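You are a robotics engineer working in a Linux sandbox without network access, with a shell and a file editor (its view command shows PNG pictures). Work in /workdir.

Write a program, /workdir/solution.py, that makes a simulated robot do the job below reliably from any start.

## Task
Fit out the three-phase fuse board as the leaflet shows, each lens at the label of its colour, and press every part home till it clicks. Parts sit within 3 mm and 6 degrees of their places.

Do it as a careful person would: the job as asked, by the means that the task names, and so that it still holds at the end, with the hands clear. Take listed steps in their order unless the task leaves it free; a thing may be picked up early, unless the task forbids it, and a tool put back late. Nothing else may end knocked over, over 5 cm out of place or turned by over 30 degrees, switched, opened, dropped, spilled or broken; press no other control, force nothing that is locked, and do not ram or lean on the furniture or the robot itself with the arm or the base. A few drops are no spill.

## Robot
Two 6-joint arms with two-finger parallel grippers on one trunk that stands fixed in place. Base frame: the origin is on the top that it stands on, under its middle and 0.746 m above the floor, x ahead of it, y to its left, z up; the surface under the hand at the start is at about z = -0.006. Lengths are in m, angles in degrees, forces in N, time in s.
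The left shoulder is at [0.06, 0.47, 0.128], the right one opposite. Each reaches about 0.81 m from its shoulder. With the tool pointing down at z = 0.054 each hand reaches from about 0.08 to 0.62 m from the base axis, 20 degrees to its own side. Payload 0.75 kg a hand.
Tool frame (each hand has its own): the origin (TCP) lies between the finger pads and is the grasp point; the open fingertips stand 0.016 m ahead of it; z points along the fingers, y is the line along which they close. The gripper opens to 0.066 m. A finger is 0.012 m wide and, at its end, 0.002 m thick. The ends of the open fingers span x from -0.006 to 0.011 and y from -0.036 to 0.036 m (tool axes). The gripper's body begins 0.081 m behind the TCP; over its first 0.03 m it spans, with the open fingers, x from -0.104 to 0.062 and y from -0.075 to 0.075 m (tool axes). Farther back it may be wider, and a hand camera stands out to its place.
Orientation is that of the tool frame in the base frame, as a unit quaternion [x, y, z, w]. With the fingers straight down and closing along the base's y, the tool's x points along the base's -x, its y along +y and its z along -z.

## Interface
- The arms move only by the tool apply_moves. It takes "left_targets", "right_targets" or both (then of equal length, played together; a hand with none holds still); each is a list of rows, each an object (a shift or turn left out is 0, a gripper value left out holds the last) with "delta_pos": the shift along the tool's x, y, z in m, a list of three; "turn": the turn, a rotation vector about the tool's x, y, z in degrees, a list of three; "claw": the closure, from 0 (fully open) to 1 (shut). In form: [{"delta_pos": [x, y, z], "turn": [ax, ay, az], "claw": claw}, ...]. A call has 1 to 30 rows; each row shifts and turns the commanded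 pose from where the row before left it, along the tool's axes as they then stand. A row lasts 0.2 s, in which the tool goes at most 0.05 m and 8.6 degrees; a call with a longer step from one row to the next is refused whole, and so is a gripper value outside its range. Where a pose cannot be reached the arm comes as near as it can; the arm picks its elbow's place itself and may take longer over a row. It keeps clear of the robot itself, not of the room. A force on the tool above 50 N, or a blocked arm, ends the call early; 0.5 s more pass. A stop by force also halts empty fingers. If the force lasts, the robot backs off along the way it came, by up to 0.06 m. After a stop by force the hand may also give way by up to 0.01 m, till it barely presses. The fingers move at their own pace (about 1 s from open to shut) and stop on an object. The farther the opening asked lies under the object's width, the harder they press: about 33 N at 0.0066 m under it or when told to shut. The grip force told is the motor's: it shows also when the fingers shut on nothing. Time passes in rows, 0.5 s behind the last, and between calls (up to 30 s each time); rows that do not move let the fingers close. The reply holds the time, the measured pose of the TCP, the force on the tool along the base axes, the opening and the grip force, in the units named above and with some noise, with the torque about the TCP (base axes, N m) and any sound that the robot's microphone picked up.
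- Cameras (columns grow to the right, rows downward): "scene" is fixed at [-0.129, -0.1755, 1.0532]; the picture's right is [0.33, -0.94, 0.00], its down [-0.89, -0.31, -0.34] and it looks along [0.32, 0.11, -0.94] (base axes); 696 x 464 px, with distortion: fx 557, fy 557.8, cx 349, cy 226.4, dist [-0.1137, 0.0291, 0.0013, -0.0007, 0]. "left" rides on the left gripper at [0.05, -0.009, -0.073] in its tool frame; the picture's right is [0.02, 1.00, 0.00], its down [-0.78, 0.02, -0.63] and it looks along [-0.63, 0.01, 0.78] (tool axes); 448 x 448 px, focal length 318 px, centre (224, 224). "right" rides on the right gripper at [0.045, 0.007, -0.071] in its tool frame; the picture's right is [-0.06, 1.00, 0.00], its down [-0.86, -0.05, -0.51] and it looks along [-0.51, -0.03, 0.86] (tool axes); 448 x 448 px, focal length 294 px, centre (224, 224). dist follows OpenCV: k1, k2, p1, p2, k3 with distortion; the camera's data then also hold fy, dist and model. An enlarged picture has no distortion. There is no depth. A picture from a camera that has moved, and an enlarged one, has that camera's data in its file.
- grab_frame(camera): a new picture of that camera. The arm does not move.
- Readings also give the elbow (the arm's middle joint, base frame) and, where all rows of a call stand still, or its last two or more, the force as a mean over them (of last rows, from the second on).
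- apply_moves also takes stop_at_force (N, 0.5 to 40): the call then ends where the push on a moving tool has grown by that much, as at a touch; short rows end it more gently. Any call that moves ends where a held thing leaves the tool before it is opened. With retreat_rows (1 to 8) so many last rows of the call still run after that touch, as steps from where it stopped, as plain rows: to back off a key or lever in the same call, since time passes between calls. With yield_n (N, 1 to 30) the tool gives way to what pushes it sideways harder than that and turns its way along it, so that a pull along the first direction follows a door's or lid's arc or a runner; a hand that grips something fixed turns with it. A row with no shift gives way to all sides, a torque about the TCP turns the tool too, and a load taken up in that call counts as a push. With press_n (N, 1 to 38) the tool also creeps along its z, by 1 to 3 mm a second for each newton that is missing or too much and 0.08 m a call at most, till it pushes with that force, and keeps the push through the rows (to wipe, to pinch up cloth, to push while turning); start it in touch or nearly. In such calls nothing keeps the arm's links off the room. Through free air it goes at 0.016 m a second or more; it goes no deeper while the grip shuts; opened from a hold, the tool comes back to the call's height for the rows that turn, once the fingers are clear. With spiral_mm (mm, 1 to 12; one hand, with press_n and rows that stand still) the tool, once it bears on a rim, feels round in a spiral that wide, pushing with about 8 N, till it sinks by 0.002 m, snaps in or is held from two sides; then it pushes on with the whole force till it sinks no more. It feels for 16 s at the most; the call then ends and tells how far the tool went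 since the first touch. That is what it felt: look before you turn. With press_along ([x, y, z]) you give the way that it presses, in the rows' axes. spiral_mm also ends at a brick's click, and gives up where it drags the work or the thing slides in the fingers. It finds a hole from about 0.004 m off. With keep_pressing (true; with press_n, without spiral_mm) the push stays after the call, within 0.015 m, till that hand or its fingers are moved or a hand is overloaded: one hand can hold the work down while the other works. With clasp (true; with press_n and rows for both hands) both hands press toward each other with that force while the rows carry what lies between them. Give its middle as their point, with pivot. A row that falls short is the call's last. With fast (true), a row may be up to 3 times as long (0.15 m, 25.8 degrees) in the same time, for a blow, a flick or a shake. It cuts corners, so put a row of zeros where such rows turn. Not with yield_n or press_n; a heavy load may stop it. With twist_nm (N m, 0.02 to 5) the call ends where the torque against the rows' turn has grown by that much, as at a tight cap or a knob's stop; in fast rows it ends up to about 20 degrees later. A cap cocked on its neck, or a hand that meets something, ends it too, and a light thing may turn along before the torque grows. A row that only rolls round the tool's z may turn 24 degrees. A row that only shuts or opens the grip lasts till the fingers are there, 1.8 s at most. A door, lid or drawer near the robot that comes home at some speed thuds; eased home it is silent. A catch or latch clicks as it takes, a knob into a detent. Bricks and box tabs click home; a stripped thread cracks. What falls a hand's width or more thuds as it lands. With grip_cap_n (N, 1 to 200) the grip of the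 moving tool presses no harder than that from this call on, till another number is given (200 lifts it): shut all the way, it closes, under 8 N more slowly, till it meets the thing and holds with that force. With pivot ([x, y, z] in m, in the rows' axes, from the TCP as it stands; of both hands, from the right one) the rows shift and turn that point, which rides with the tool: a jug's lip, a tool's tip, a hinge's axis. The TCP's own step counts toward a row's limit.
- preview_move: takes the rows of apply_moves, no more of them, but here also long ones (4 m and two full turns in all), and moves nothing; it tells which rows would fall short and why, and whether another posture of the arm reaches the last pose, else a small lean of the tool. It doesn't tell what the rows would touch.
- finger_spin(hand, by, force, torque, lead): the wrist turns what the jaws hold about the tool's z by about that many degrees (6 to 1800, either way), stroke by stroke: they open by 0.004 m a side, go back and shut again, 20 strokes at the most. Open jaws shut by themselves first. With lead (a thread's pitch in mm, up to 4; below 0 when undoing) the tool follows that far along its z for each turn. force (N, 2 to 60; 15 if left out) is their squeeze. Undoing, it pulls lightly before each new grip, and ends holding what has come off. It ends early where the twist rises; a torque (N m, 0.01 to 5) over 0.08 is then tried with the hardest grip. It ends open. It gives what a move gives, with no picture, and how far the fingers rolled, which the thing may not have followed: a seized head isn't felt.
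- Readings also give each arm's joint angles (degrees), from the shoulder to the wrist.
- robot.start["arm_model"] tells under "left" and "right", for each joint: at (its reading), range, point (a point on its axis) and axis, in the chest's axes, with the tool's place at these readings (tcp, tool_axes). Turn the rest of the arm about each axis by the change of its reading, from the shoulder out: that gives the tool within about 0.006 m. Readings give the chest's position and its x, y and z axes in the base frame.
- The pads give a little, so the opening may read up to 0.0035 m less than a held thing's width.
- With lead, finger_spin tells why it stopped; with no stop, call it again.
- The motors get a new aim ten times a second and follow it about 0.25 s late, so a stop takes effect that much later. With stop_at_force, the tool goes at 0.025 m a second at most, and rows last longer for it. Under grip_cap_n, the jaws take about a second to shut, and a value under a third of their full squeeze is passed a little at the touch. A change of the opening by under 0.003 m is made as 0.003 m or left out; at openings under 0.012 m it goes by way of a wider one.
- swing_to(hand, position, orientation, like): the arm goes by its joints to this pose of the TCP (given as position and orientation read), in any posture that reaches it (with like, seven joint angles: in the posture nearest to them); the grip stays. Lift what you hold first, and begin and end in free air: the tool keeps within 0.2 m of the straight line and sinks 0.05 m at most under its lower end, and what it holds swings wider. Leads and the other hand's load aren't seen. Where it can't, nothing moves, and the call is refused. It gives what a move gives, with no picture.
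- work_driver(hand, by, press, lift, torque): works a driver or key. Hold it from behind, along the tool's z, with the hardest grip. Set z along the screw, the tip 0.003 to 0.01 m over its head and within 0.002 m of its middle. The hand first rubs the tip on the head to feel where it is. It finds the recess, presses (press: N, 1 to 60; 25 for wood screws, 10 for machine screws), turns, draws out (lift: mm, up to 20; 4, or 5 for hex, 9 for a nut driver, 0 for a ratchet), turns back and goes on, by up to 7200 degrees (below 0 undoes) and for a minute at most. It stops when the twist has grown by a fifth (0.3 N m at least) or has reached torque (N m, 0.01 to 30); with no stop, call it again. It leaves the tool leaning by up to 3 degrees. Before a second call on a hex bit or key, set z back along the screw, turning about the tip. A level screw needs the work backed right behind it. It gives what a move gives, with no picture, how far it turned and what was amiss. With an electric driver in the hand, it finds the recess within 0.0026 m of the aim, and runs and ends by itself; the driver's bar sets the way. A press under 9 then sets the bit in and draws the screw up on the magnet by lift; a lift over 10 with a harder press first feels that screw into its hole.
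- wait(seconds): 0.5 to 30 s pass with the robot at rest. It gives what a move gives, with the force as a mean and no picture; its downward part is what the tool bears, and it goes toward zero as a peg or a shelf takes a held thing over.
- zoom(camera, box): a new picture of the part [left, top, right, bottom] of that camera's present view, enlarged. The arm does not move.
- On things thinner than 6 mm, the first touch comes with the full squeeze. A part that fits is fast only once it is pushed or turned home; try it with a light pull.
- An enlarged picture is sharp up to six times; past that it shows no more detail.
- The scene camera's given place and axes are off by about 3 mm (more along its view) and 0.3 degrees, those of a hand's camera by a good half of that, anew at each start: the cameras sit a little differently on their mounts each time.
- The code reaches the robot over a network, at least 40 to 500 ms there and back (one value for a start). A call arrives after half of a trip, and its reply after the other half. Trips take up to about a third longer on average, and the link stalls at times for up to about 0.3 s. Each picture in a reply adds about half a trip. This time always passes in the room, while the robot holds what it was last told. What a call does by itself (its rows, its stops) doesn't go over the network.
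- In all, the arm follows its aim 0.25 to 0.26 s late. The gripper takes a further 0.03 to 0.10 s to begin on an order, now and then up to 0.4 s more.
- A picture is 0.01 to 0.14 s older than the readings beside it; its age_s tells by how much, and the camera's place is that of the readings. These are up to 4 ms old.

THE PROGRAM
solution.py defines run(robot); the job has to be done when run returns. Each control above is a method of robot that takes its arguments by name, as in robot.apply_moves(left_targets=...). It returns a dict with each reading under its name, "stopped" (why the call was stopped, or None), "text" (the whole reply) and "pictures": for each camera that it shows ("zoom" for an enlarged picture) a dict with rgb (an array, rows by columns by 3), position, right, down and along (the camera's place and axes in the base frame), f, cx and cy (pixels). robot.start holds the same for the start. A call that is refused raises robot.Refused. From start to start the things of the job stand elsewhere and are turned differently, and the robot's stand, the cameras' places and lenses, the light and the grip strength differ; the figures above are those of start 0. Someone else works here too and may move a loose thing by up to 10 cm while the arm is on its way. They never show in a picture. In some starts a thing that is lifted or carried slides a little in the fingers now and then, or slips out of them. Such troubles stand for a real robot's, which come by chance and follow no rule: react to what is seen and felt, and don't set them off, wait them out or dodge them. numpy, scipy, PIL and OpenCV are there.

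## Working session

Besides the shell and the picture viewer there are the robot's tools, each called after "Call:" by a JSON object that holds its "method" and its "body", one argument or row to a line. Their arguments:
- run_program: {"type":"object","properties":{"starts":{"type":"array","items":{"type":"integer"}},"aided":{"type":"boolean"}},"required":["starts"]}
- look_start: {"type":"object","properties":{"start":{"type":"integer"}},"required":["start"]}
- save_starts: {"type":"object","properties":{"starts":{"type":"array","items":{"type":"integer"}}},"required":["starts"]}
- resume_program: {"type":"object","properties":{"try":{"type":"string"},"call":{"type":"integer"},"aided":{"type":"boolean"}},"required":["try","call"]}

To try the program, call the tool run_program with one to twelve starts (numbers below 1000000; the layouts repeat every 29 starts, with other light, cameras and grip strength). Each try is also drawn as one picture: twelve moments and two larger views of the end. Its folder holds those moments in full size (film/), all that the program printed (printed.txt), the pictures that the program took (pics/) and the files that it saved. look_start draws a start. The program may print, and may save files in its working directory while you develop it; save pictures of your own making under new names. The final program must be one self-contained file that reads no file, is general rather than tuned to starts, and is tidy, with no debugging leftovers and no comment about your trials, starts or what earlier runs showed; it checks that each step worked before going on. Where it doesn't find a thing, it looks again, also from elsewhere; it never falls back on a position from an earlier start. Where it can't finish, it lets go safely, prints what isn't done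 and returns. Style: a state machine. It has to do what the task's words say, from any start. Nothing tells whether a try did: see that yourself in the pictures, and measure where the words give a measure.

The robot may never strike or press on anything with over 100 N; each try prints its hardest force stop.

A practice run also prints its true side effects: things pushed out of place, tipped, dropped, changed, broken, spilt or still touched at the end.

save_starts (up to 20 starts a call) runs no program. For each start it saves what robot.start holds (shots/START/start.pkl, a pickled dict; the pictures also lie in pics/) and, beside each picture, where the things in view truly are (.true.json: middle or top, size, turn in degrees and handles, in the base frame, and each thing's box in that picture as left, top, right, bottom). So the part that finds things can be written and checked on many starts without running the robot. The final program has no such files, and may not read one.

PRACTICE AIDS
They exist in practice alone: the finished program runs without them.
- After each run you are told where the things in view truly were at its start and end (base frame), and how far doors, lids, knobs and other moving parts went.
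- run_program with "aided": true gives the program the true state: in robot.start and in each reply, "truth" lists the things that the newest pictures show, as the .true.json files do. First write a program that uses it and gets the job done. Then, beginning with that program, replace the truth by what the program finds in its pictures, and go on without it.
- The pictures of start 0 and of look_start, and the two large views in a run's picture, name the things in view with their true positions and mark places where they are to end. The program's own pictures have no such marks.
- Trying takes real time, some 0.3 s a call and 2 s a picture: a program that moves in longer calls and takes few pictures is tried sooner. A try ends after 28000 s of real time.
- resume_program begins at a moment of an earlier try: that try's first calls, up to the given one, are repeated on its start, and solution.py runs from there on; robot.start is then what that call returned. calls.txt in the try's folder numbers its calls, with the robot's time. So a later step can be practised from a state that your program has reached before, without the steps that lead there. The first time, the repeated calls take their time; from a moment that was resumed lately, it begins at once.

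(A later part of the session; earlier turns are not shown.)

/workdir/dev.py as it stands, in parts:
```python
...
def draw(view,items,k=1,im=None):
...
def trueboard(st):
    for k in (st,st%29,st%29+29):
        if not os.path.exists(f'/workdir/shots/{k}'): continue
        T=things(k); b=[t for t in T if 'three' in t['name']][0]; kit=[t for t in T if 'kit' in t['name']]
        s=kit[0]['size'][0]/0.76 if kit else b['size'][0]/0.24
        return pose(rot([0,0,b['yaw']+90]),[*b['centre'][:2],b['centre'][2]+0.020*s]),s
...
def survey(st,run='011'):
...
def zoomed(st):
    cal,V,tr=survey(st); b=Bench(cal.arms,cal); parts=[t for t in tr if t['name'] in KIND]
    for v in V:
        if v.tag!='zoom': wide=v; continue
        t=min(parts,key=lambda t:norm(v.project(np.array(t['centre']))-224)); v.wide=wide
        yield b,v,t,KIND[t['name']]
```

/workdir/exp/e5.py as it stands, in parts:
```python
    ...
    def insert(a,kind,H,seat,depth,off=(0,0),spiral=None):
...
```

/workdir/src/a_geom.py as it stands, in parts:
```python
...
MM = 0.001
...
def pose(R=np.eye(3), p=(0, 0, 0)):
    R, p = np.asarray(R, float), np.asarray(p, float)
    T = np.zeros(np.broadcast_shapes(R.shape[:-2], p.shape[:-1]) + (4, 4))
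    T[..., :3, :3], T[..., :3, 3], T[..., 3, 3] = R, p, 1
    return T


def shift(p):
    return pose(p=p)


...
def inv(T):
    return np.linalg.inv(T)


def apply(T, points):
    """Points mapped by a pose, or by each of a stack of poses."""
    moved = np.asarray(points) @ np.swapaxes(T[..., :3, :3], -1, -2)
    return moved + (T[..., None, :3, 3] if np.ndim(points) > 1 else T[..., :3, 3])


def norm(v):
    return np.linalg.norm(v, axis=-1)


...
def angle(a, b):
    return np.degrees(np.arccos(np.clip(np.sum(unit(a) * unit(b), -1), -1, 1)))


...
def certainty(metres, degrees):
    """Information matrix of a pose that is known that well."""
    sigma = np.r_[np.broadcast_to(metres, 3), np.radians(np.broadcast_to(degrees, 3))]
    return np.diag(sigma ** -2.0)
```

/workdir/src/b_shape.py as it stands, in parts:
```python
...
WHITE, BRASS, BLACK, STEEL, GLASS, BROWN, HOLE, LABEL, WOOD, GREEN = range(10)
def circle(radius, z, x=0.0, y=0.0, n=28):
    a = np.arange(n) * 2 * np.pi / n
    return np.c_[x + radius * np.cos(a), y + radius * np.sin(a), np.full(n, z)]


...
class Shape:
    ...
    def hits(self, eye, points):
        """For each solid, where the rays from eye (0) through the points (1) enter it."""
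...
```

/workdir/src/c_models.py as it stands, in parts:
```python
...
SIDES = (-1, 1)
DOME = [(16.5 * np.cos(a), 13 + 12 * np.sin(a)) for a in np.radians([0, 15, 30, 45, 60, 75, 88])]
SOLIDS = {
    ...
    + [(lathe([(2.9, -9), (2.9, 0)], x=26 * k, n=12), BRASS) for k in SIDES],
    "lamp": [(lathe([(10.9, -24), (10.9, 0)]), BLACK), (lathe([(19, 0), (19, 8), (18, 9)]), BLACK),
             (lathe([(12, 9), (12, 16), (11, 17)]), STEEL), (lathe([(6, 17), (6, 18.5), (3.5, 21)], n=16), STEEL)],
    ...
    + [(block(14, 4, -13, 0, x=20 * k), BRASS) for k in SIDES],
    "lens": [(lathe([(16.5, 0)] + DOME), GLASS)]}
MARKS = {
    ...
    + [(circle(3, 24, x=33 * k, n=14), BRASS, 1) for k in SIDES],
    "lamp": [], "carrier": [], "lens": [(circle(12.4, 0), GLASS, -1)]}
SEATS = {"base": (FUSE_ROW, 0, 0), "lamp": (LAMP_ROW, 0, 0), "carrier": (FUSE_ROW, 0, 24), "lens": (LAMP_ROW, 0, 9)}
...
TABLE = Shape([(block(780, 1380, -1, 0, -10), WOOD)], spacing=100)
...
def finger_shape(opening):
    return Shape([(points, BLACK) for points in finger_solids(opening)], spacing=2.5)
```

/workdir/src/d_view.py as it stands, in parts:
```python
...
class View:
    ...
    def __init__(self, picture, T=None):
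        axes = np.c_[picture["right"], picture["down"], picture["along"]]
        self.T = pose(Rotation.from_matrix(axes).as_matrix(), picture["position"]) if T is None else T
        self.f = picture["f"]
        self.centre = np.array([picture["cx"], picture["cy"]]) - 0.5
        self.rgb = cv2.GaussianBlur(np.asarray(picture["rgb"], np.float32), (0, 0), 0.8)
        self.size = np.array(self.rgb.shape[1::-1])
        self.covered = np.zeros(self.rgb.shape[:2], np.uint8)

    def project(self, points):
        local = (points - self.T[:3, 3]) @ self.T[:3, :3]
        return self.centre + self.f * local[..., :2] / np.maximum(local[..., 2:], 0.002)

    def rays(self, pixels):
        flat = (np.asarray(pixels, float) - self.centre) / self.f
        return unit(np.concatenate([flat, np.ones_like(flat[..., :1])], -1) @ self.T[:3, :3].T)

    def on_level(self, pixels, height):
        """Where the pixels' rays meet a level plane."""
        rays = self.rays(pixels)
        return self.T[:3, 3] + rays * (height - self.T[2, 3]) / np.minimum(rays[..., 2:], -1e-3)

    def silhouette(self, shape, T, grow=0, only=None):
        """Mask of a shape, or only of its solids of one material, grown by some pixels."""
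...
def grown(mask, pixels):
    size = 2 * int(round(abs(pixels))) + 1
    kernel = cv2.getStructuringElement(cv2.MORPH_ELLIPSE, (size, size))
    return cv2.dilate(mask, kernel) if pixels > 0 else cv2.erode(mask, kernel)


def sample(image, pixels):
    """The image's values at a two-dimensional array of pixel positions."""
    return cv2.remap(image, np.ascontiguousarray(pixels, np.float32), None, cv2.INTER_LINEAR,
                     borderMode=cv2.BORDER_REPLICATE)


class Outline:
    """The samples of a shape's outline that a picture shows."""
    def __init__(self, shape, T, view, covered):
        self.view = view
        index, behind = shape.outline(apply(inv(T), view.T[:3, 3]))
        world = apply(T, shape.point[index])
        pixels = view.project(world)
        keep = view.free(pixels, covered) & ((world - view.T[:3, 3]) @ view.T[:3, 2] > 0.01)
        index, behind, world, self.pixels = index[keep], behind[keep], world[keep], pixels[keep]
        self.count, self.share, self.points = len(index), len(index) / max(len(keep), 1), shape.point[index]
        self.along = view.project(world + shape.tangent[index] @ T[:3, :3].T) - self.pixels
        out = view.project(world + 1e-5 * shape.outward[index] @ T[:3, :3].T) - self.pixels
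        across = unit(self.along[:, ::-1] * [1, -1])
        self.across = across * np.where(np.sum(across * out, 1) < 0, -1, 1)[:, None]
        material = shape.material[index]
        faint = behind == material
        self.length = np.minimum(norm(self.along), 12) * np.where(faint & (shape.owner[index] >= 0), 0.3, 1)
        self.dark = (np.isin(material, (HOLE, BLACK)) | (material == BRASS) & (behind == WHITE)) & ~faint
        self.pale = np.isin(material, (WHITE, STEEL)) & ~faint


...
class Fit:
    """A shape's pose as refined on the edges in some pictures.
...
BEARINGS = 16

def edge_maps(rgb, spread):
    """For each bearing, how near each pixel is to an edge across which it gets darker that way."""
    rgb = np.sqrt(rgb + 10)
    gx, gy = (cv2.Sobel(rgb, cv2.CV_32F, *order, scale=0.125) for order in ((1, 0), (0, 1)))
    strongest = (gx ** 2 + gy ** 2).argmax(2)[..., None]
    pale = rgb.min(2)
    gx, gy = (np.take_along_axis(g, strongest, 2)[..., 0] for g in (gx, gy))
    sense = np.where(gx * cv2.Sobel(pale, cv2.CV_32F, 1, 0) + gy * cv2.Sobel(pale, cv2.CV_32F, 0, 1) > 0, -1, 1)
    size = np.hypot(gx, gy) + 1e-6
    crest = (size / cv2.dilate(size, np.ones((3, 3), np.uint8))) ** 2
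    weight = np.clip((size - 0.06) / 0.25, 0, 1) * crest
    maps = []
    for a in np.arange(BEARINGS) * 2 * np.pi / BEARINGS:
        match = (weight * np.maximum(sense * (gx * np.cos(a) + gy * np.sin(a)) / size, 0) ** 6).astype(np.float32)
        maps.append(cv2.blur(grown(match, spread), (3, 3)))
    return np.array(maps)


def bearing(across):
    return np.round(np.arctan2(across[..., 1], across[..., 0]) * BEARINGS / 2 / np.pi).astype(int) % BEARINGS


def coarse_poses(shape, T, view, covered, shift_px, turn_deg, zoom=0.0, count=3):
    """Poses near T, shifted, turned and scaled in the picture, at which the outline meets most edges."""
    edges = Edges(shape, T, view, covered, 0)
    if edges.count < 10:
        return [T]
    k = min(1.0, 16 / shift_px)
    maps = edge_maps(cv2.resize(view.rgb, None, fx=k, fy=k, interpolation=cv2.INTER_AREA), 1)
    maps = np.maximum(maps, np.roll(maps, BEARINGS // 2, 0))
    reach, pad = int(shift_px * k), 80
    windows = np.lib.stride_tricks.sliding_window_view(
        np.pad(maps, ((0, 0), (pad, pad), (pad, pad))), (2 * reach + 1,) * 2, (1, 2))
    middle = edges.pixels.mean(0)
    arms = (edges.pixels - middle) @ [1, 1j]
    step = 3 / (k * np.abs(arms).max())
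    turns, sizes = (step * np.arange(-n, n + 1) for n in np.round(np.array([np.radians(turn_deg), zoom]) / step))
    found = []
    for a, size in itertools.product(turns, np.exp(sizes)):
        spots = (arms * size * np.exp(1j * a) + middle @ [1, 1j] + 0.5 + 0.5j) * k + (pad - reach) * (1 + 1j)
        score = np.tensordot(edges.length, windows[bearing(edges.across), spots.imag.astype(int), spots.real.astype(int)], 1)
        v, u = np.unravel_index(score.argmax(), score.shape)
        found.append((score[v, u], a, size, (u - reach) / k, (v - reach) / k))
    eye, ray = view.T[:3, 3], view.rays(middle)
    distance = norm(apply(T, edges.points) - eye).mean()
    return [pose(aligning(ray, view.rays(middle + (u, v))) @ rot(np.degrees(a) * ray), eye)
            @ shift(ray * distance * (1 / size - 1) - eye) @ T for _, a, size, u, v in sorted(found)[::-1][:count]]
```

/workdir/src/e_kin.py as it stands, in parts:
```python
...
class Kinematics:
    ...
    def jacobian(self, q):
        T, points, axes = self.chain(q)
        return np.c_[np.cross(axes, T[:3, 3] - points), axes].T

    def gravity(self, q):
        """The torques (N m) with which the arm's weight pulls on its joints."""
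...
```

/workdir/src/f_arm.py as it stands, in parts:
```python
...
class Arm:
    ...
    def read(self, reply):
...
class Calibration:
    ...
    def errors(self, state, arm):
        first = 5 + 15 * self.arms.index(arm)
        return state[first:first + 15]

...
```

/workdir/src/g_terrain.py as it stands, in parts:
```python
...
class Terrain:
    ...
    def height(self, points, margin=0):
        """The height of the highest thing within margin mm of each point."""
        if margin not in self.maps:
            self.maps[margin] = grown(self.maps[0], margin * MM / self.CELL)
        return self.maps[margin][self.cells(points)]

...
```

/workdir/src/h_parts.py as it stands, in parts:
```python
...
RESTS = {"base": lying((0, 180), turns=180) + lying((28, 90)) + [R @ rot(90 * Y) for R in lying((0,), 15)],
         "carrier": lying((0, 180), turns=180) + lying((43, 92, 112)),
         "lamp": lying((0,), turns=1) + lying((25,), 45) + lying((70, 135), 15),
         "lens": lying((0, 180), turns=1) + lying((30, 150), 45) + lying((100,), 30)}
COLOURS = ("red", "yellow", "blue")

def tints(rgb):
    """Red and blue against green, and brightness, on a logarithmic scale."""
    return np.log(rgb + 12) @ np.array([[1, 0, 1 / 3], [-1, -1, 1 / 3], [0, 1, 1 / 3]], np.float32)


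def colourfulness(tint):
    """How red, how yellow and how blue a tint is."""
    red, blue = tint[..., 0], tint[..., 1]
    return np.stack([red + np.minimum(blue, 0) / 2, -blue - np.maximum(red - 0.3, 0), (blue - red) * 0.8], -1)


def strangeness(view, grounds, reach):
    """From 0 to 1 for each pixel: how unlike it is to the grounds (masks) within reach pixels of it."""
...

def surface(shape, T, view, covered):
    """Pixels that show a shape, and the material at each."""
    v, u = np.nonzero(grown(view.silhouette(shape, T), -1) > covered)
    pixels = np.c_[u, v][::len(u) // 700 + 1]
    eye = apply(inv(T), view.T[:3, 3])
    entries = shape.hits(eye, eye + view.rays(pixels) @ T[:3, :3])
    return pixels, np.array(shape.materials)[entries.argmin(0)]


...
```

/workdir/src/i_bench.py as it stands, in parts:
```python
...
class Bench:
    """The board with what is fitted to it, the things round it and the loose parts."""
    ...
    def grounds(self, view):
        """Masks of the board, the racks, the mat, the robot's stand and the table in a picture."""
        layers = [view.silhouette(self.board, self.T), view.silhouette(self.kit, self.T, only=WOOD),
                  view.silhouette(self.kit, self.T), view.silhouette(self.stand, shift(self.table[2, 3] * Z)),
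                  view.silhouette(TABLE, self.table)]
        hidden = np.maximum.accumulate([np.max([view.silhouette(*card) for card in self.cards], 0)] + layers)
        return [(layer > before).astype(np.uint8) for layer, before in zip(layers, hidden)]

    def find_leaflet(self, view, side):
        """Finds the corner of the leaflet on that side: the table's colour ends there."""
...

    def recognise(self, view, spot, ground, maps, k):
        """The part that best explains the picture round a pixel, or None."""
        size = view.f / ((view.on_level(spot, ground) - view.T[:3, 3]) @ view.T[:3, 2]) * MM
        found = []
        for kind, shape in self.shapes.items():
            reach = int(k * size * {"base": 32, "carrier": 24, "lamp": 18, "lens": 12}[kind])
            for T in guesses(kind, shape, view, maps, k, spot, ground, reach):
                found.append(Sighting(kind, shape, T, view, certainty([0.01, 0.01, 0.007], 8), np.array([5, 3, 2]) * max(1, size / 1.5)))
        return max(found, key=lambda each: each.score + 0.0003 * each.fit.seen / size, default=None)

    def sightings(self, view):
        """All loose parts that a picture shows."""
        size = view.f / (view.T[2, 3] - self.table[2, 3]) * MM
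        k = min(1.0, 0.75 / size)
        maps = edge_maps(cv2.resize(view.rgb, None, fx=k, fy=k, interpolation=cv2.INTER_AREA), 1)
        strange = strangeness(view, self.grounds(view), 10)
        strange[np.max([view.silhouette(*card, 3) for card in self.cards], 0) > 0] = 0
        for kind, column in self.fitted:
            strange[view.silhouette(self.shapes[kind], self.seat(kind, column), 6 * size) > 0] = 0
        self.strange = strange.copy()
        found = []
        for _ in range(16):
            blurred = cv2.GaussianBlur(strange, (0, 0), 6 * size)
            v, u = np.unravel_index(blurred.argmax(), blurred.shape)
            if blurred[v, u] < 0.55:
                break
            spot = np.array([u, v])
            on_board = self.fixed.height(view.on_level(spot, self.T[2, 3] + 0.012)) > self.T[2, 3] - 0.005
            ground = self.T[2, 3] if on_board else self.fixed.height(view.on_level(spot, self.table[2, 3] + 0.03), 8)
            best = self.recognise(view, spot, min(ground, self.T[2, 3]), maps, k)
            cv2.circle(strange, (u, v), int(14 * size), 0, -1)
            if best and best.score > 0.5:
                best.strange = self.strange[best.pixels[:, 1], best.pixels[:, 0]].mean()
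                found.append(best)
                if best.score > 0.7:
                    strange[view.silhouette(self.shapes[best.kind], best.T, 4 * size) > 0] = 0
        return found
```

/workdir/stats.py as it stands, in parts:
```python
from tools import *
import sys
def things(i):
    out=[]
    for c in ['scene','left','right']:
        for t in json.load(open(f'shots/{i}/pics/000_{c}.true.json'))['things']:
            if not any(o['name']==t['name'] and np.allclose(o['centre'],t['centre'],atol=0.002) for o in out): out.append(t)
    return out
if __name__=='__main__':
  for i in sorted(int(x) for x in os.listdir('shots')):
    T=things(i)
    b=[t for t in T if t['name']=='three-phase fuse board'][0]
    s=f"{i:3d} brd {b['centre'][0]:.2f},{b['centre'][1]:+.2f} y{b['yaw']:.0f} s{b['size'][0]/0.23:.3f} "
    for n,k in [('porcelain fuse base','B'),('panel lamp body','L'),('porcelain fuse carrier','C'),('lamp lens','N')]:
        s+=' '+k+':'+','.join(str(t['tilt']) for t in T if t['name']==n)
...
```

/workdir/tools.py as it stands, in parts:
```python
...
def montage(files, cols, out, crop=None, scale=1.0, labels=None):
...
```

View /workdir/tmp/m.png

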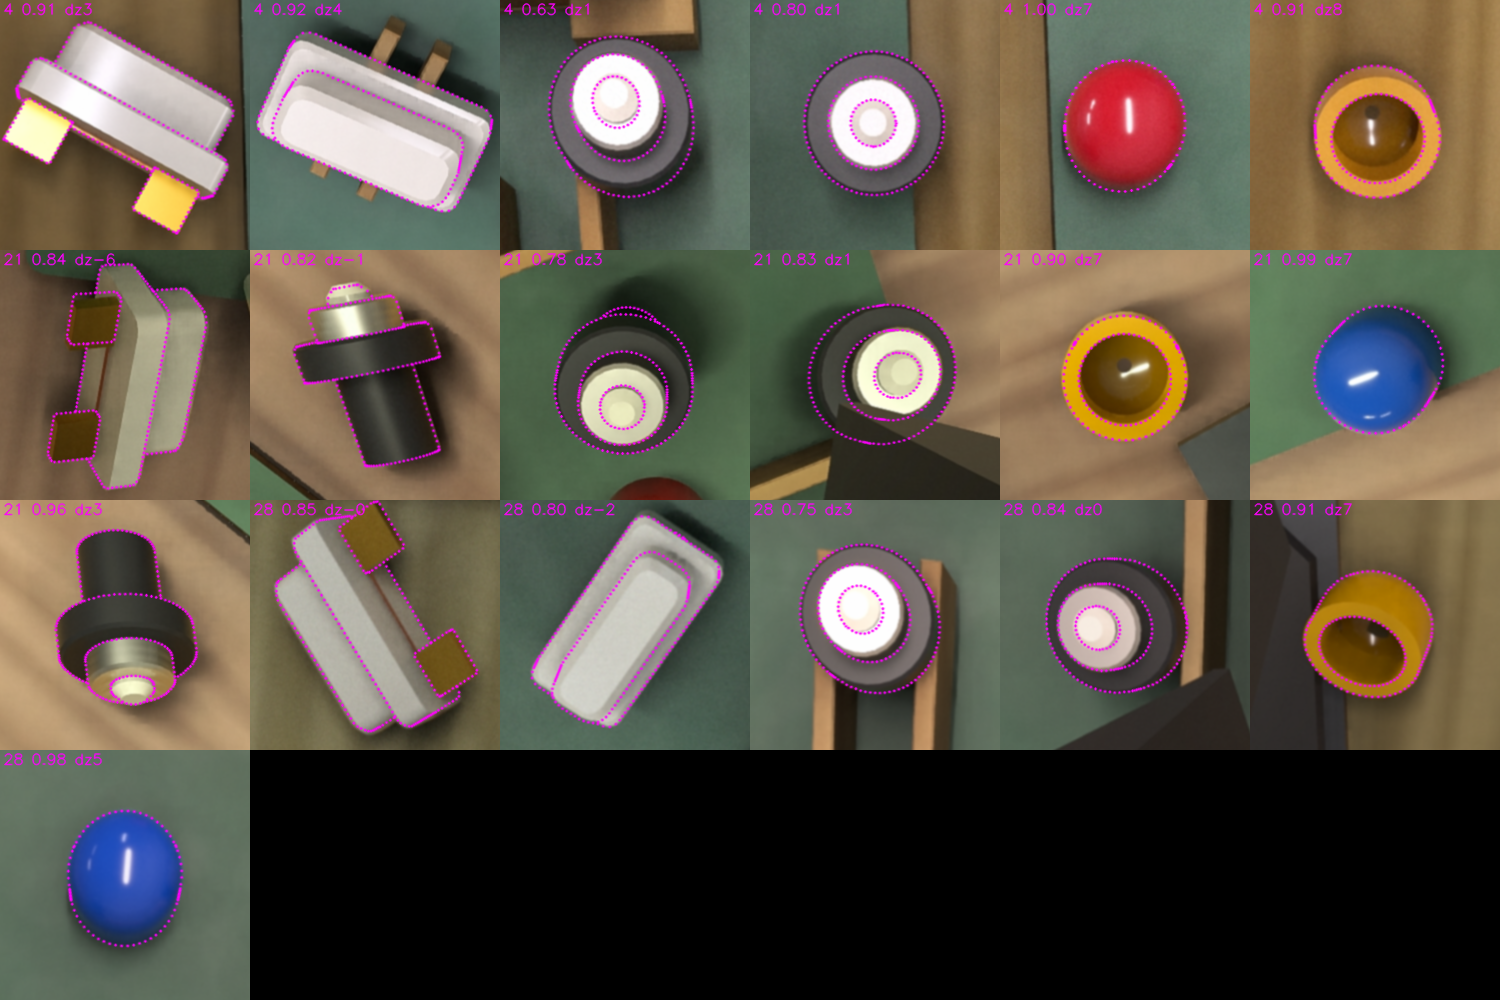

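```bash
cd /workdir && python3 - <<'E'
s=open('src/c_models.py').read()
s=s.replace('"lamp": [], "carrier": [], "lens": [(circle(12.4, 0), GLASS, -1)]}','"lamp": [(circle(11.4, 17), STEEL, 1)], "carrier": [], "lens": [(circle(12, 0), GLASS, -1)]}')
s=s.replace("16.5 * np.cos","16.6 * np.cos").replace("[(16.5, 0)]","[(16.6, 0)]")
open('src/c_models.py','w').write(s)
s=open('src/d_view.py').read()
s=s.replace("(np.isin(material, (HOLE, BLACK)) | (material == BRASS)","((material == HOLE) | (material == BRASS)")
open('src/d_view.py','w').write(s)
s=open('src/h_parts.py').read()
a=s.index('def surface'); 
s=s[:a]+'''def surface(shape, T, view):
    """Pixels that show a shape, the material at each, and for how many pixels each stands."""
    v, u = np.nonzero(grown(view.silhouette(shape, T), -2) > view.covered)
    every = len(u) // 600 + 1
    pixels = np.c_[u, v][::every]
    eye = apply(inv(T), view.T[:3, 3])
    entries = shape.hits(eye, eye + view.rays(pixels) @ T[:3, :3])
    return pixels, np.array(shape.materials)[entries.argmin(0)], every


class Sighting(Fit):
    """A part as fitted in one picture.

    score (0 to 1) tells how well its edges and colours agree, evidence how much of the picture it explains.
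    """

    def __init__(self, kind, shape, T, view, prior, expected=None):
        size = view.magnification(apply(T, shape.middle))
        super().__init__(shape, T, [view], prior, (max(6, 3.3 * size), max(4, 1.7 * size), 3), expected=expected)
        self.kind, self.colour, self.score, self.evidence = kind, None, 0.0, 0.0
        pixels, materials, every = surface(shape, self.T, view)
        body = ~np.isin(materials, (BRASS, STEEL))
        if body.sum() < 30:
            return
        tint = tints(view.rgb[pixels[:, 1], pixels[:, 0]])
        usual, vivid = np.median(tint[body], 0), colourfulness(tint)
        if kind == "lens":
            self.colour = int(colourfulness(usual).argmax())
            right = vivid[:, self.colour] > max(0.4, 0.55 * colourfulness(usual).max())
        elif kind == "lamp":
            bright = np.percentile(tint[~body, 2], 80) if np.sum(~body) > 20 else np.log(120)
            right = (vivid.max(1) < 0.5) & (~body | (tint[:, 2] < bright - 0.3))
        else:
            white = (vivid.max(1) < 0.5) & (norm(tint[:, :2] - usual[:2]) < 0.22) & (usual[2] > np.log(70))
            right = np.where(body, white, tint[:, 1] < usual[1] - 0.1)
        agreement = np.mean(right * (0.4 + 0.6 * view.strange[pixels[:, 1], pixels[:, 0]]))
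        self.score = self.support * min(1.0, 0.15 + agreement)
        self.evidence = self.seen / size * (self.support - 0.55) + len(pixels) * every / size ** 2 * (agreement - 0.6) / 15
        self.agreement = agreement


def guesses(kind, shape, view, spot, ground):
    """Poses in which a part may rest near a pixel, by the edges that its outline would meet."""
    k = min(1.0, 0.9 / view.magnification(view.on_level(spot, ground)))
    reach, pad = int(0.7 * shape.radius / MM), 60
    windows = np.lib.stride_tricks.sliding_window_view(
        np.pad(edge_maps(view.rgb, k), ((0, 0), (pad, pad), (pad, pad))), (2 * reach + 1,) * 2, (1, 2))

    def resting(R, pixel):
        return pose(R, view.on_level(pixel, ground - np.min((shape.hull - shape.middle) @ R[2])) - R @ shape.middle)

    found = []
    for R in RESTS[kind]:
        outline = Outline(shape, resting(R, spot), view, 0 * view.covered)
        if outline.share < 0.5:
            continue
        u, v = ((outline.pixels + 0.5) * k + pad - reach).astype(int).T
        ways = bearing(outline.across)
        darker, paler = (outline.length * np.where(unlikely, 0.6, 1) for unlikely in (outline.dark, outline.pale))
        score = np.maximum(windows[ways, v, u] * np.float32(darker)[:, None, None],
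                           windows[ways - BEARINGS // 2, v, u] * np.float32(paler)[:, None, None]).sum(0)
        v, u = np.unravel_index(score.argmax(), score.shape)
        found.append((score[v, u] / outline.length.sum(), round(R[2, 2], 2), resting(R, spot + (np.array([u, v]) - reach) / k)))
    found.sort(key=lambda each: -each[0])
    tilts = [tilt for _, tilt, _ in found]
    return [T for rank, (score, tilt, T) in enumerate(found)
            if (rank < 4 or tilts[:rank].count(tilt) < 2) and score > max(0.2, 0.65 * found[0][0])]
'''
open('src/h_parts.py','w').write(s)
s=open('src/d_view.py').read()
s=s.replace('''def edge_maps(rgb, spread):
    """For each bearing, how near each pixel is to an edge across which it gets darker that way."""
    rgb = np.sqrt(rgb + 10)
''','''def edge_maps(rgb, k):
    """For each bearing, where the picture (made k times as large) gets darker that way."""
    rgb = np.sqrt(cv2.resize(rgb, None, fx=k, fy=k, interpolation=cv2.INTER_AREA) + 10)
''').replace("grown(match, spread)","grown(match, 1)").replace("edge_maps(cv2.resize(view.rgb, None, fx=k, fy=k, interpolation=cv2.INTER_AREA), 1)","edge_maps(view.rgb, k)")
s=s.replace('''        self.covered = np.zeros(self.rgb.shape[:2], np.uint8)
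''','''        self.covered = np.zeros(self.rgb.shape[:2], np.uint8)
        self.strange = np.ones(self.rgb.shape[:2], np.float32)
''').replace('''    def rays(self, pixels):''','''    def magnification(self, point):
        """Pixels to a millimetre at that point."""
        return self.f * MM / max((point - self.T[:3, 3]) @ self.T[:3, 2], 0.03)

    def rays(self, pixels):''')
open('src/d_view.py','w').write(s)
s=open('src/i_bench.py').read()
a=s.index('    def recognise'); b=s.index('    def sightings')
s=s[:a]+'''    def recognise(self, view, place):
        """The part that best explains what a picture shows at a place, or None."""
        spot, around = view.project(place), self.fixed.height(place + circle(0.014, 0, n=24), 4)
        found = []
        for kind, shape in self.shapes.items():
            round_one = kind in ("lamp", "lens")
            prior = certainty([0.01, 0.01, 0.004], 3) if round_one else certainty(0.01, 8)
            for T in guesses(kind, shape, view, spot, np.median(around) if round_one else around.mean()):
                sighting = Sighting(kind, shape, T, view, prior)
                propped = np.abs(angle(sighting.T[:3, 2], Z) - LEVEL_RESTS[kind]).min()
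                sighting.evidence -= min(propped / 20, 1) * (5 if np.ptp(around) > 0.005 else 20)
                found.append(sighting)
        self.found = sorted(found, key=lambda each: -each.evidence)
        return max(found, key=lambda each: each.evidence, default=None)

'''+s[b:]
open('src/i_bench.py','w').write(s)
s=open('src/h_parts.py').read()
s=s.replace('COLOURS = ','''LEVEL_RESTS = {"base": (0, 29, 90, 180), "carrier": (0, 43, 111, 180), "lamp": (0, 70, 135), "lens": (0, 180)}
COLOURS = ''')
open('src/h_parts.py','w').write(s)
E
cat > exp/t_rec.py <<'E'
import sys,time; sys.path.insert(0,'/workdir')
from dev import *
np.set_printoptions(precision=0); rng=np.random.default_rng(0)
ims=[];LB=[]; good={}; t0=time.time(); n=0
for st in map(int,sys.argv[2:]):
    for b,v,t,kind in zoomed(st):
        w=v.wide; S=strangeness(w,b.grounds(w),10); v.strange=sample(S,w.project(w.T[:3,3]+v.rays(np.moveaxis(np.mgrid[:448,:448][::-1],0,-1))))
        p=np.array(t['centre'])+b.T[:3,3]-trueboard(st)[0][:3,3]; f=b.recognise(v,p+[*rng.uniform(-1,1,2)*b.shapes[kind].radius*0.3,0]); n+=1
        if f is None: print(st,'none'); continue
        c=apply(f.T,b.shapes[f.kind].middle); tilt=angle(f.T[:3,2],Z); ok=norm(c-p)<0.016 and kind==f.kind and abs(tilt-t['tilt'])<8
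        if ok: good.setdefault(kind,[]).append((f.score,f.evidence,abs(tilt-t['tilt']),(c-p)[2]/MM))
        if not ok or f.score<0.7:
            print(st,'low' if ok else 'WRONG',f.kind,f'{f.score:.2f} ag{f.agreement:.2f} sh{f.share:.2f} t{tilt:.0f}',kind,t['tilt'],'ev',[(g.kind[:2],int(angle(g.T[:3,2],Z)),int(g.evidence)) for g in b.found[:3]])
            ims.append(cv2.resize(draw(v,[(b.shapes[f.kind],f.T)]),(224,224),interpolation=cv2.INTER_AREA)); LB.append(f'{st} {f.score:.2f}')
np.set_printoptions(precision=2)
for k,g in good.items(): print(k,len(g),np.percentile(g,[5,50,95],axis=0).T.round(2).tolist())
print(n,(time.time()-t0)/n)
pickle.dump((ims,LB),open(sys.argv[1],'wb'))
E
cat > exp/two.sh <<'E'
export OMP_NUM_THREADS=1 OPENBLAS_NUM_THREADS=1
python3 $1 tmp/a.pkl $2 > tmp/a.txt 2>&1 & python3 $1 tmp/b.pkl $3 > tmp/b.txt 2>&1; wait; tail -n 25 tmp/a.txt tmp/b.txt | cut -c1-170
python3 -c "
from tools import *
a,b=(pickle.load(open(f'tmp/{k}.pkl','rb')) for k in 'ab'); montage((a[0]+b[0])[:28],7,'tmp/m.png',labels=a[1]+b[1])"
E
bash exp/two.sh exp/t_rec.py "4 21 28 14 16" "12 20 22 31 34 35"
```

```text
==> tmp/a.txt <==
28 low base 0.54 ag0.39 sh0.91 t1 base 0 ev [('ba', 0, 96), ('ba', 0, 96), ('ba', 4, 73)]
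16 WRONG carrier 0.49 ag0.58 sh1.00 t47 base 29 ev [('ca', 47, 20), ('ca', 176, 14), ('ca', 176, 13)]
base 15 [[0.65, 0.99, 1.0], [112.4, 196.54, 233.95], [0.22, 0.53, 2.74], [-1.71, 1.09, 3.5]]
carrier 16 [[0.82, 0.96, 0.98], [93.06, 143.42, 184.39], [0.01, 0.29, 1.63], [-2.62, 0.18, 2.41]]
lamp 21 [[0.76, 0.86, 0.94], [82.27, 106.17, 128.49], [0.14, 1.59, 3.74], [-8.06, -2.08, 1.16]]
lens 14 [[0.95, 1.0, 1.0], [56.63, 64.53, 90.06], [0.32, 0.67, 1.53], [0.37, 2.27, 6.48]]
67 0.7777977274424994

==> tmp/b.txt <==
12 low lamp 0.60 ag0.60 sh1.00 t3 lamp 0 ev [('la', 3, 69), ('la', 136, 12), ('la', 134, 6)]
22 WRONG carrier 0.57 ag0.73 sh1.00 t46 base 29 ev [('ca', 45, 39), ('ca', 45, 39), ('ca', 42, 38)]
22 low carrier 0.65 ag0.58 sh1.00 t5 carrier 0 ev [('ca', 5, 62), ('ca', 5, 60), ('ca', 32, 27)]
31 WRONG lamp 0.96 ag1.00 sh1.00 t1 lamp 0 ev [('la', 1, 137), ('la', 13, 60), ('la', 27, 12)]
base 17 [[0.87, 0.99, 1.0], [138.64, 204.61, 234.08], [0.05, 0.48, 3.33], [-2.54, -0.27, 1.33]]
carrier 17 [[0.78, 0.93, 0.99], [87.22, 129.25, 155.11], [0.11, 0.33, 4.82], [-3.77, 0.01, 2.58]]
lamp 30 [[0.74, 0.86, 0.93], [84.12, 114.25, 130.4], [0.37, 1.2, 3.25], [-9.17, -3.34, 0.26]]
lens 21 [[0.97, 1.0, 1.0], [60.93, 64.99, 73.0], [0.36, 0.9, 2.54], [0.36, 2.56, 4.28]]
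87 0.8083277406363651
```

View /workdir/tmp/m.png

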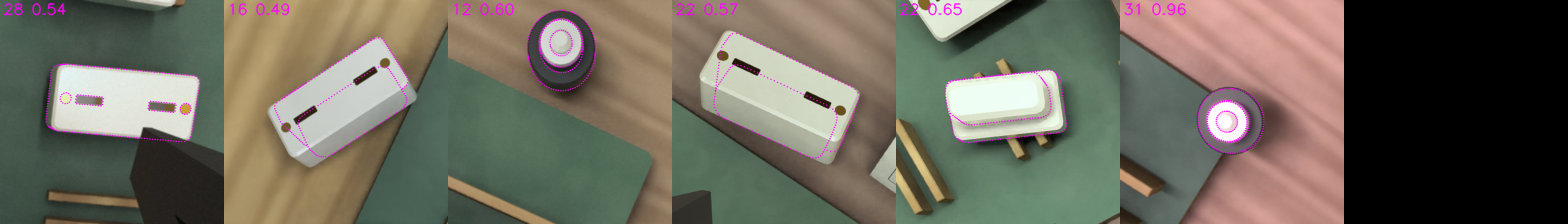

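```bash
cd /workdir && python3 -c "
from dev import *
ims=[];L=[]
for st,k in ((28,0),(22,0),(16,0),(12,4),(4,5),(34,5),(16,5),(14,1)):
    cal,V,tr=survey(st); b=Bench(cal.arms,cal); S=[v for v in V if v.tag=='survey']; b.find_leaflet(S[0],1); b.find_leaflet(S[4],-1); v=S[k]
    s=strangeness(v,b.grounds(v),10)[...,None]; im=draw(v,[]); ims.append((im*(1-0.7*s)+0.7*s*np.array([255,0,255])).astype(np.uint8)); L.append(st)
montage(ims,4,'tmp/m2.png',scale=0.75,labels=L)
"
```

```text
(no output)
```

View /workdir/tmp/m2.png

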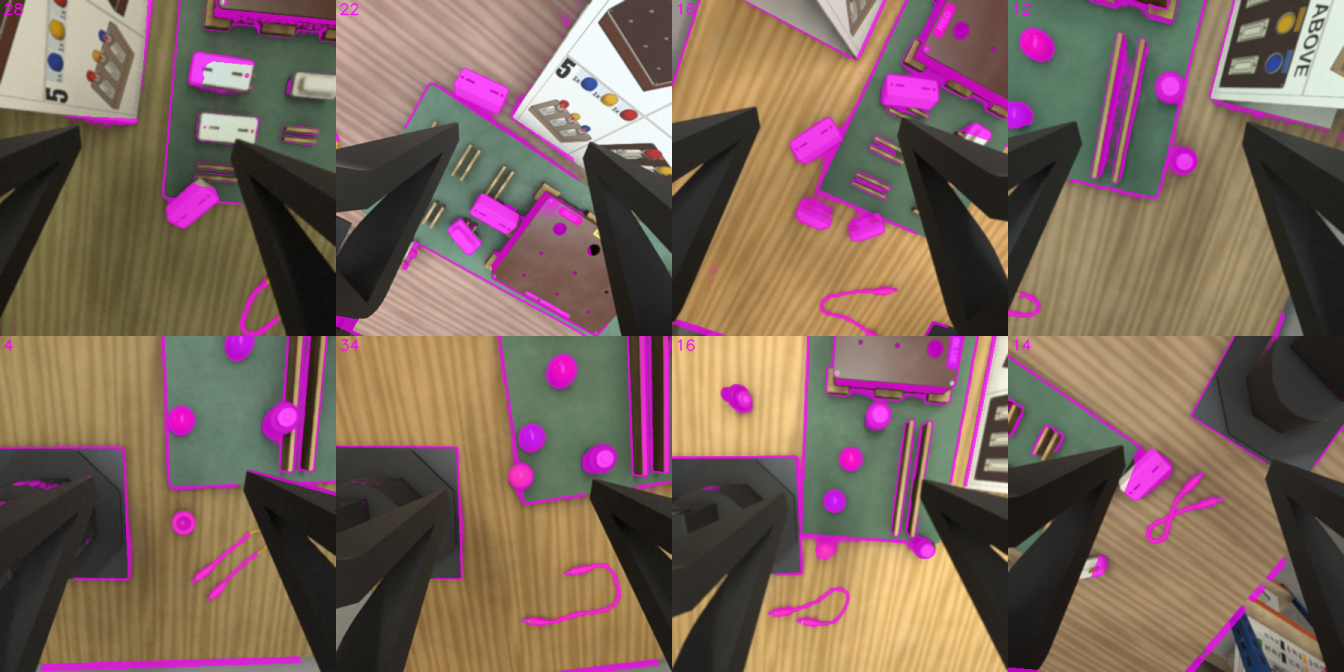

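```bash
cd /workdir && python3 - <<'E'
s=open('src/i_bench.py').read()
s=s.replace('''        layers = [view.silhouette(self.board, self.T), view.silhouette(self.kit, self.T, only=WOOD),
                  view.silhouette(self.kit, self.T), view.silhouette(self.stand, shift(self.table[2, 3] * Z)),
                  view.silhouette(TABLE, self.table)]
''','''        board, warmth = view.silhouette(self.board, self.T), tints(view.rgb) @ [1, -1, 0]
        racks = view.silhouette(self.kit, self.T, only=WOOD) > board | view.covered
        racks &= warmth > max(0.25, np.median(np.r_[warmth[racks], 0]))
        layers = [board, racks, view.silhouette(self.kit, self.T),
                  view.silhouette(self.stand, shift(self.table[2, 3] * Z)), view.silhouette(TABLE, self.table, -12)]
''')
s=s.replace('''            round_one = kind in ("lamp", "lens")
            prior = certainty([0.01, 0.01, 0.004], 3) if round_one else certainty(0.01, 8)
            for T in guesses(kind, shape, view, spot, np.median(around) if round_one else around.mean()):
                sighting = Sighting(kind, shape, T, view, prior)
''','''            for T in guesses(kind, shape, view, spot, around.mean()):
                sighting = Sighting(kind, shape, T, view, certainty(0.01, 3 if kind in ROUND else 8))
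''')
open('src/i_bench.py','w').write(s)
s=open('src/h_parts.py').read()
s=s.replace('''    k = min(1.0, 0.9 / view.magnification(view.on_level(spot, ground)))
    reach, pad = int(0.7 * shape.radius / MM), 60
''','''    k = min(1.0, 25 * MM / shape.radius / view.magnification(view.on_level(spot, ground)))
    reach, pad = 18, 30
''').replace('COLOURS = ','ROUND = ("lamp", "lens")\nCOLOURS = ')
s=s.replace('''        outline = Outline(shape, resting(R, spot), view, 0 * view.covered)
''','''        outline = Outline(shape, resting(R, spot), view, uncovered)
''').replace('''    found = []
    for R in RESTS''','''    found, uncovered = [], np.zeros_like(view.covered)
    for R in RESTS''')
open('src/h_parts.py','w').write(s)
s=open('src/c_models.py').read()
s=s.replace("[(19, 0), (19, 8), (18, 9)]","[(18.8, 0), (18.8, 8), (18, 9)]")
open('src/c_models.py','w').write(s)
E
bash exp/two.sh exp/t_rec.py "4 21 28 14 16" "12 20 22 31 34 35"
python3 - <<'E'
from dev import *
np.set_printoptions(precision=2)
for st in (4,21,28,14,16,12):
    L=pickle.load(open(f'runs/011_start{st}/log.pkl','rb')); cal,V,tr=survey(st); D=[];TQ=[];G=[]
    for side,aim,q,F,M in L['moves']:
        k=cal.arms[side=='right'].kin; D.append(np.radians(q-aim)); TQ.append(k.jacobian(q).T@np.r_[F,M]); G.append(k.gravity(q))
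    D,TQ,G=map(np.array,(D,TQ,G)); o=[]
    for j in range(6):
        A=np.c_[D[:,j],G[:,j]]; c=np.linalg.lstsq(A,TQ[:,j],rcond=1e-4)[0]; o.append(f'{c[0]:.0f}/{c[1]:.2f}({np.std(A@c-TQ[:,j]):.2f})')
    print(st,*o)
for st in (4,21,28,14,16,12,19,20,22,31,34,35):
    cal,V,tr=survey(st); o=[]
    for a in cal.arms:
        P=[];S=[]
        for v in V:
            if v.arm is not a or v.tag=='zoom': continue
            v.T=a.mount; sh=finger_shape(0.0659); cov=np.ones_like(v.covered)
            for k in SIDES: cv2.circle(cov,tuple(v.project(np.array([0.003,k*0.033,0.017])).astype(int).tolist()),45,0,-1)
            f=Fit(sh,np.eye(4),[v],certainty(0.004,0.2),(14,7,3),[cov]); P.append(f.T[:3,3]/MM); S.append(f.support)
        o.append(f'{np.median(P,0)} sd{np.median(np.abs(P-np.median(P,0)),0)} {np.median(S):.2f} kal{-a.errors[9:12]/MM}')
    print(st,*o)
E
```

```text
==> tmp/a.txt <==
4 low carrier 0.70 ag0.63 sh1.00 t107 carrier 111 ev [('ca', 107, 84), ('ca', 97, 30), ('ca', 106, -6)]
4 WRONG lamp 0.83 ag1.00 sh1.00 t4 lamp 6 ev [('la', 3, 103), ('la', 14, 68), ('la', 21, 23)]
21 WRONG base 0.87 ag0.92 sh0.72 t179 base 0 ev [('ba', 179, 101), ('ba', 6, 45), ('ba', 97, 43)]
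16 WRONG carrier 0.49 ag0.58 sh1.00 t47 base 29 ev [('ca', 47, 20), ('ca', 18, 19), ('ca', 176, 14)]
16 WRONG lamp 0.85 ag1.00 sh1.00 t3 lamp 0 ev [('la', 3, 99), ('la', 12, 66), ('la', 14, 34)]
base 14 [[0.92, 0.99, 1.0], [136.28, 197.83, 235.62], [0.23, 0.58, 3.31], [-3.93, 0.95, 3.52]]
carrier 16 [[0.82, 0.96, 0.98], [93.12, 143.49, 184.35], [0.07, 0.29, 1.6], [-2.63, 0.23, 2.4]]
lamp 19 [[0.78, 0.86, 0.96], [85.25, 104.4, 141.91], [0.15, 0.98, 3.53], [-13.01, -1.96, 3.44]]
lens 14 [[0.95, 1.0, 1.0], [57.36, 63.53, 91.12], [0.32, 0.83, 1.46], [0.36, 2.47, 6.8]]
67 0.7343466317475732

==> tmp/b.txt <==
12 low lamp 0.59 ag0.60 sh1.00 t3 lamp 0 ev [('la', 3, 65), ('la', 136, 14), ('la', 133, 8)]
20 WRONG lamp 0.95 ag1.00 sh1.00 t5 lamp 0 ev [('la', 5, 130), ('la', 12, 67), ('la', 24, 7)]
22 WRONG carrier 0.57 ag0.75 sh1.00 t42 base 29 ev [('ca', 42, 41), ('ca', 47, 39), ('ca', 46, 38)]
31 WRONG lamp 0.93 ag1.00 sh1.00 t4 lamp 0 ev [('la', 4, 125), ('la', 11, 70), ('la', 12, 59)]
31 WRONG lamp 0.97 ag1.00 sh1.00 t4 lamp 0 ev [('la', 3, 137), ('la', 11, 96), ('la', 25, 38)]
34 WRONG lamp 0.94 ag1.00 sh1.00 t6 lamp 5 ev [('la', 6, 132), ('la', 12, 99), ('la', 12, 83)]
base 17 [[0.93, 0.99, 1.0], [150.21, 212.06, 238.06], [0.03, 0.71, 1.98], [-2.54, -0.28, 1.3]]
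carrier 17 [[0.85, 0.91, 0.98], [99.91, 129.03, 154.98], [0.13, 0.39, 4.82], [-3.76, -0.63, 2.28]]
lamp 27 [[0.74, 0.85, 0.96], [82.67, 111.56, 134.53], [0.32, 1.45, 3.43], [-13.83, -1.4, 2.7]]
lens 21 [[0.97, 1.0, 1.0], [60.66, 64.99, 72.58], [0.42, 1.16, 2.83], [0.37, 2.87, 5.03]]
87 0.7437838028217184
4 -36/0.00(0.84) -31/0.16(1.01) 260/-0.55(1.32) -62/0.28(0.33) -287/-1.36(1.94) 13/-0.11(0.04)
21 -2/0.00(0.73) -26/0.16(0.73) 227/-0.55(1.37) -56/0.83(0.32) -187/-0.15(1.98) 11/-0.10(0.04)
28 -41/0.00(0.48) -33/0.11(0.79) 230/-0.58(0.97) -16/-0.33(0.37) -301/1.42(1.60) 13/0.58(0.06)
14 -82/0.00(0.64) -10/0.09(1.02) 170/-0.35(1.93) -23/0.02(0.44) -120/0.90(1.88) 10/0.67(0.05)
16 -27/0.00(0.44) -21/0.01(0.87) 137/-0.32(1.31) -25/-0.05(0.25) -193/1.32(1.40) 6/3.23(0.07)
12 -41/0.00(0.52) -13/0.04(1.15) 258/-0.83(1.88) 5/-0.28(0.33) -6/-0.13(2.09) 11/4.14(0.04)
4 [-0.79  1.7  -1.77] sd[0.   0.01 0.03] 1.00 kal[-0.23  1.21 -0.23] [0.85 0.41 2.83] sd[0.02 0.01 0.06] 1.00 kal[-1.28 -0.92  0.44]
21 [1.45 2.09 0.15] sd[0.01 0.01 0.01] 1.00 kal[0.6  1.18 0.31] [ 1.22  0.48 -3.09] sd[0.01 0.   0.03] 0.99 kal[ 0.07 -0.14 -0.59]
28 [ 0.16 -1.67  1.23] sd[0.01 0.02 0.07] 0.98 kal[-0.18  0.12  0.39] [-1.38  0.89  0.42] sd[0.01 0.02 0.05] 0.98 kal[-1.5  -1.19  0.08]
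14 [ 0.95 -0.34 -3.64] sd[0.01 0.01 0.03] 1.00 kal[ 0.13  0.84 -0.99] [ 1.22 -0.98  1.69] sd[0.3  0.01 0.26] 0.89 kal[-0.37 -1.09  0.35]
16 [-0.83  1.23  0.64] sd[0.   0.01 0.04] 1.00 kal[-0.98  0.94  0.38] [-0.17 -0.1  -0.52] sd[0.02 0.02 0.04] 0.98 kal[-1.53 -1.23 -0.05]
12 [ 1.4  -0.94  0.61] sd[0.01 0.01 0.01] 1.00 kal[-0.22  0.09  0.63] [-1.22  1.28  0.35] sd[0.   0.01 0.03] 1.00 kal[-1.21 -0.06 -0.  ]
19 [ 3.96 -0.47 -2.43] sd[0.08 0.03 0.13] 0.96 kal[ 0.09  0.18 -0.5 ] [ 0.39  2.28 -0.89] sd[0.02 0.02 0.06] 0.98 kal[ 1.2  -0.21  0.74]
20 [ 1.85  1.47 -0.68] sd[0.03 0.01 0.05] 0.99 kal[0.58 0.81 0.18] [ 0.48  1.18 -0.26] sd[0.01 0.   0.02] 0.98 kal[-1.25 -1.27  0.07]
22 [ 1.05 -0.48  0.61] sd[0.01 0.   0.04] 1.00 kal[ 0.13 -2.18  0.4 ] [ 2.11  1.11 -0.03] sd[0.05 0.02 0.03] 0.98 kal[ 1.18  1.15 -0.56]
31 [ 3.84  0.77 -1.41] sd[0.15 0.02 0.18] 0.94 kal[1.58 0.34 0.42] [ 0.65 -0.32  0.53] sd[0.02 0.02 0.03] 0.99 kal[ 1.38  0.43 -0.04]
34 [1.69 0.28 1.61] sd[0.01 0.01 0.06] 0.98 kal[0.75 0.21 0.12] [-1.06  1.24  6.24] sd[0.03 0.   0.06] 0.98 kal[-1.18  0.26  1.33]
35 [ 2.02  1.62 -2.37] sd[0.02 0.05 0.05] 0.97 kal[ 0.82  1.36 -0.62] [ 1.06  0.21 -0.24] sd[0.02 0.01 0.04] 1.00 kal[-0.65 -0.58 -0.52]
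```

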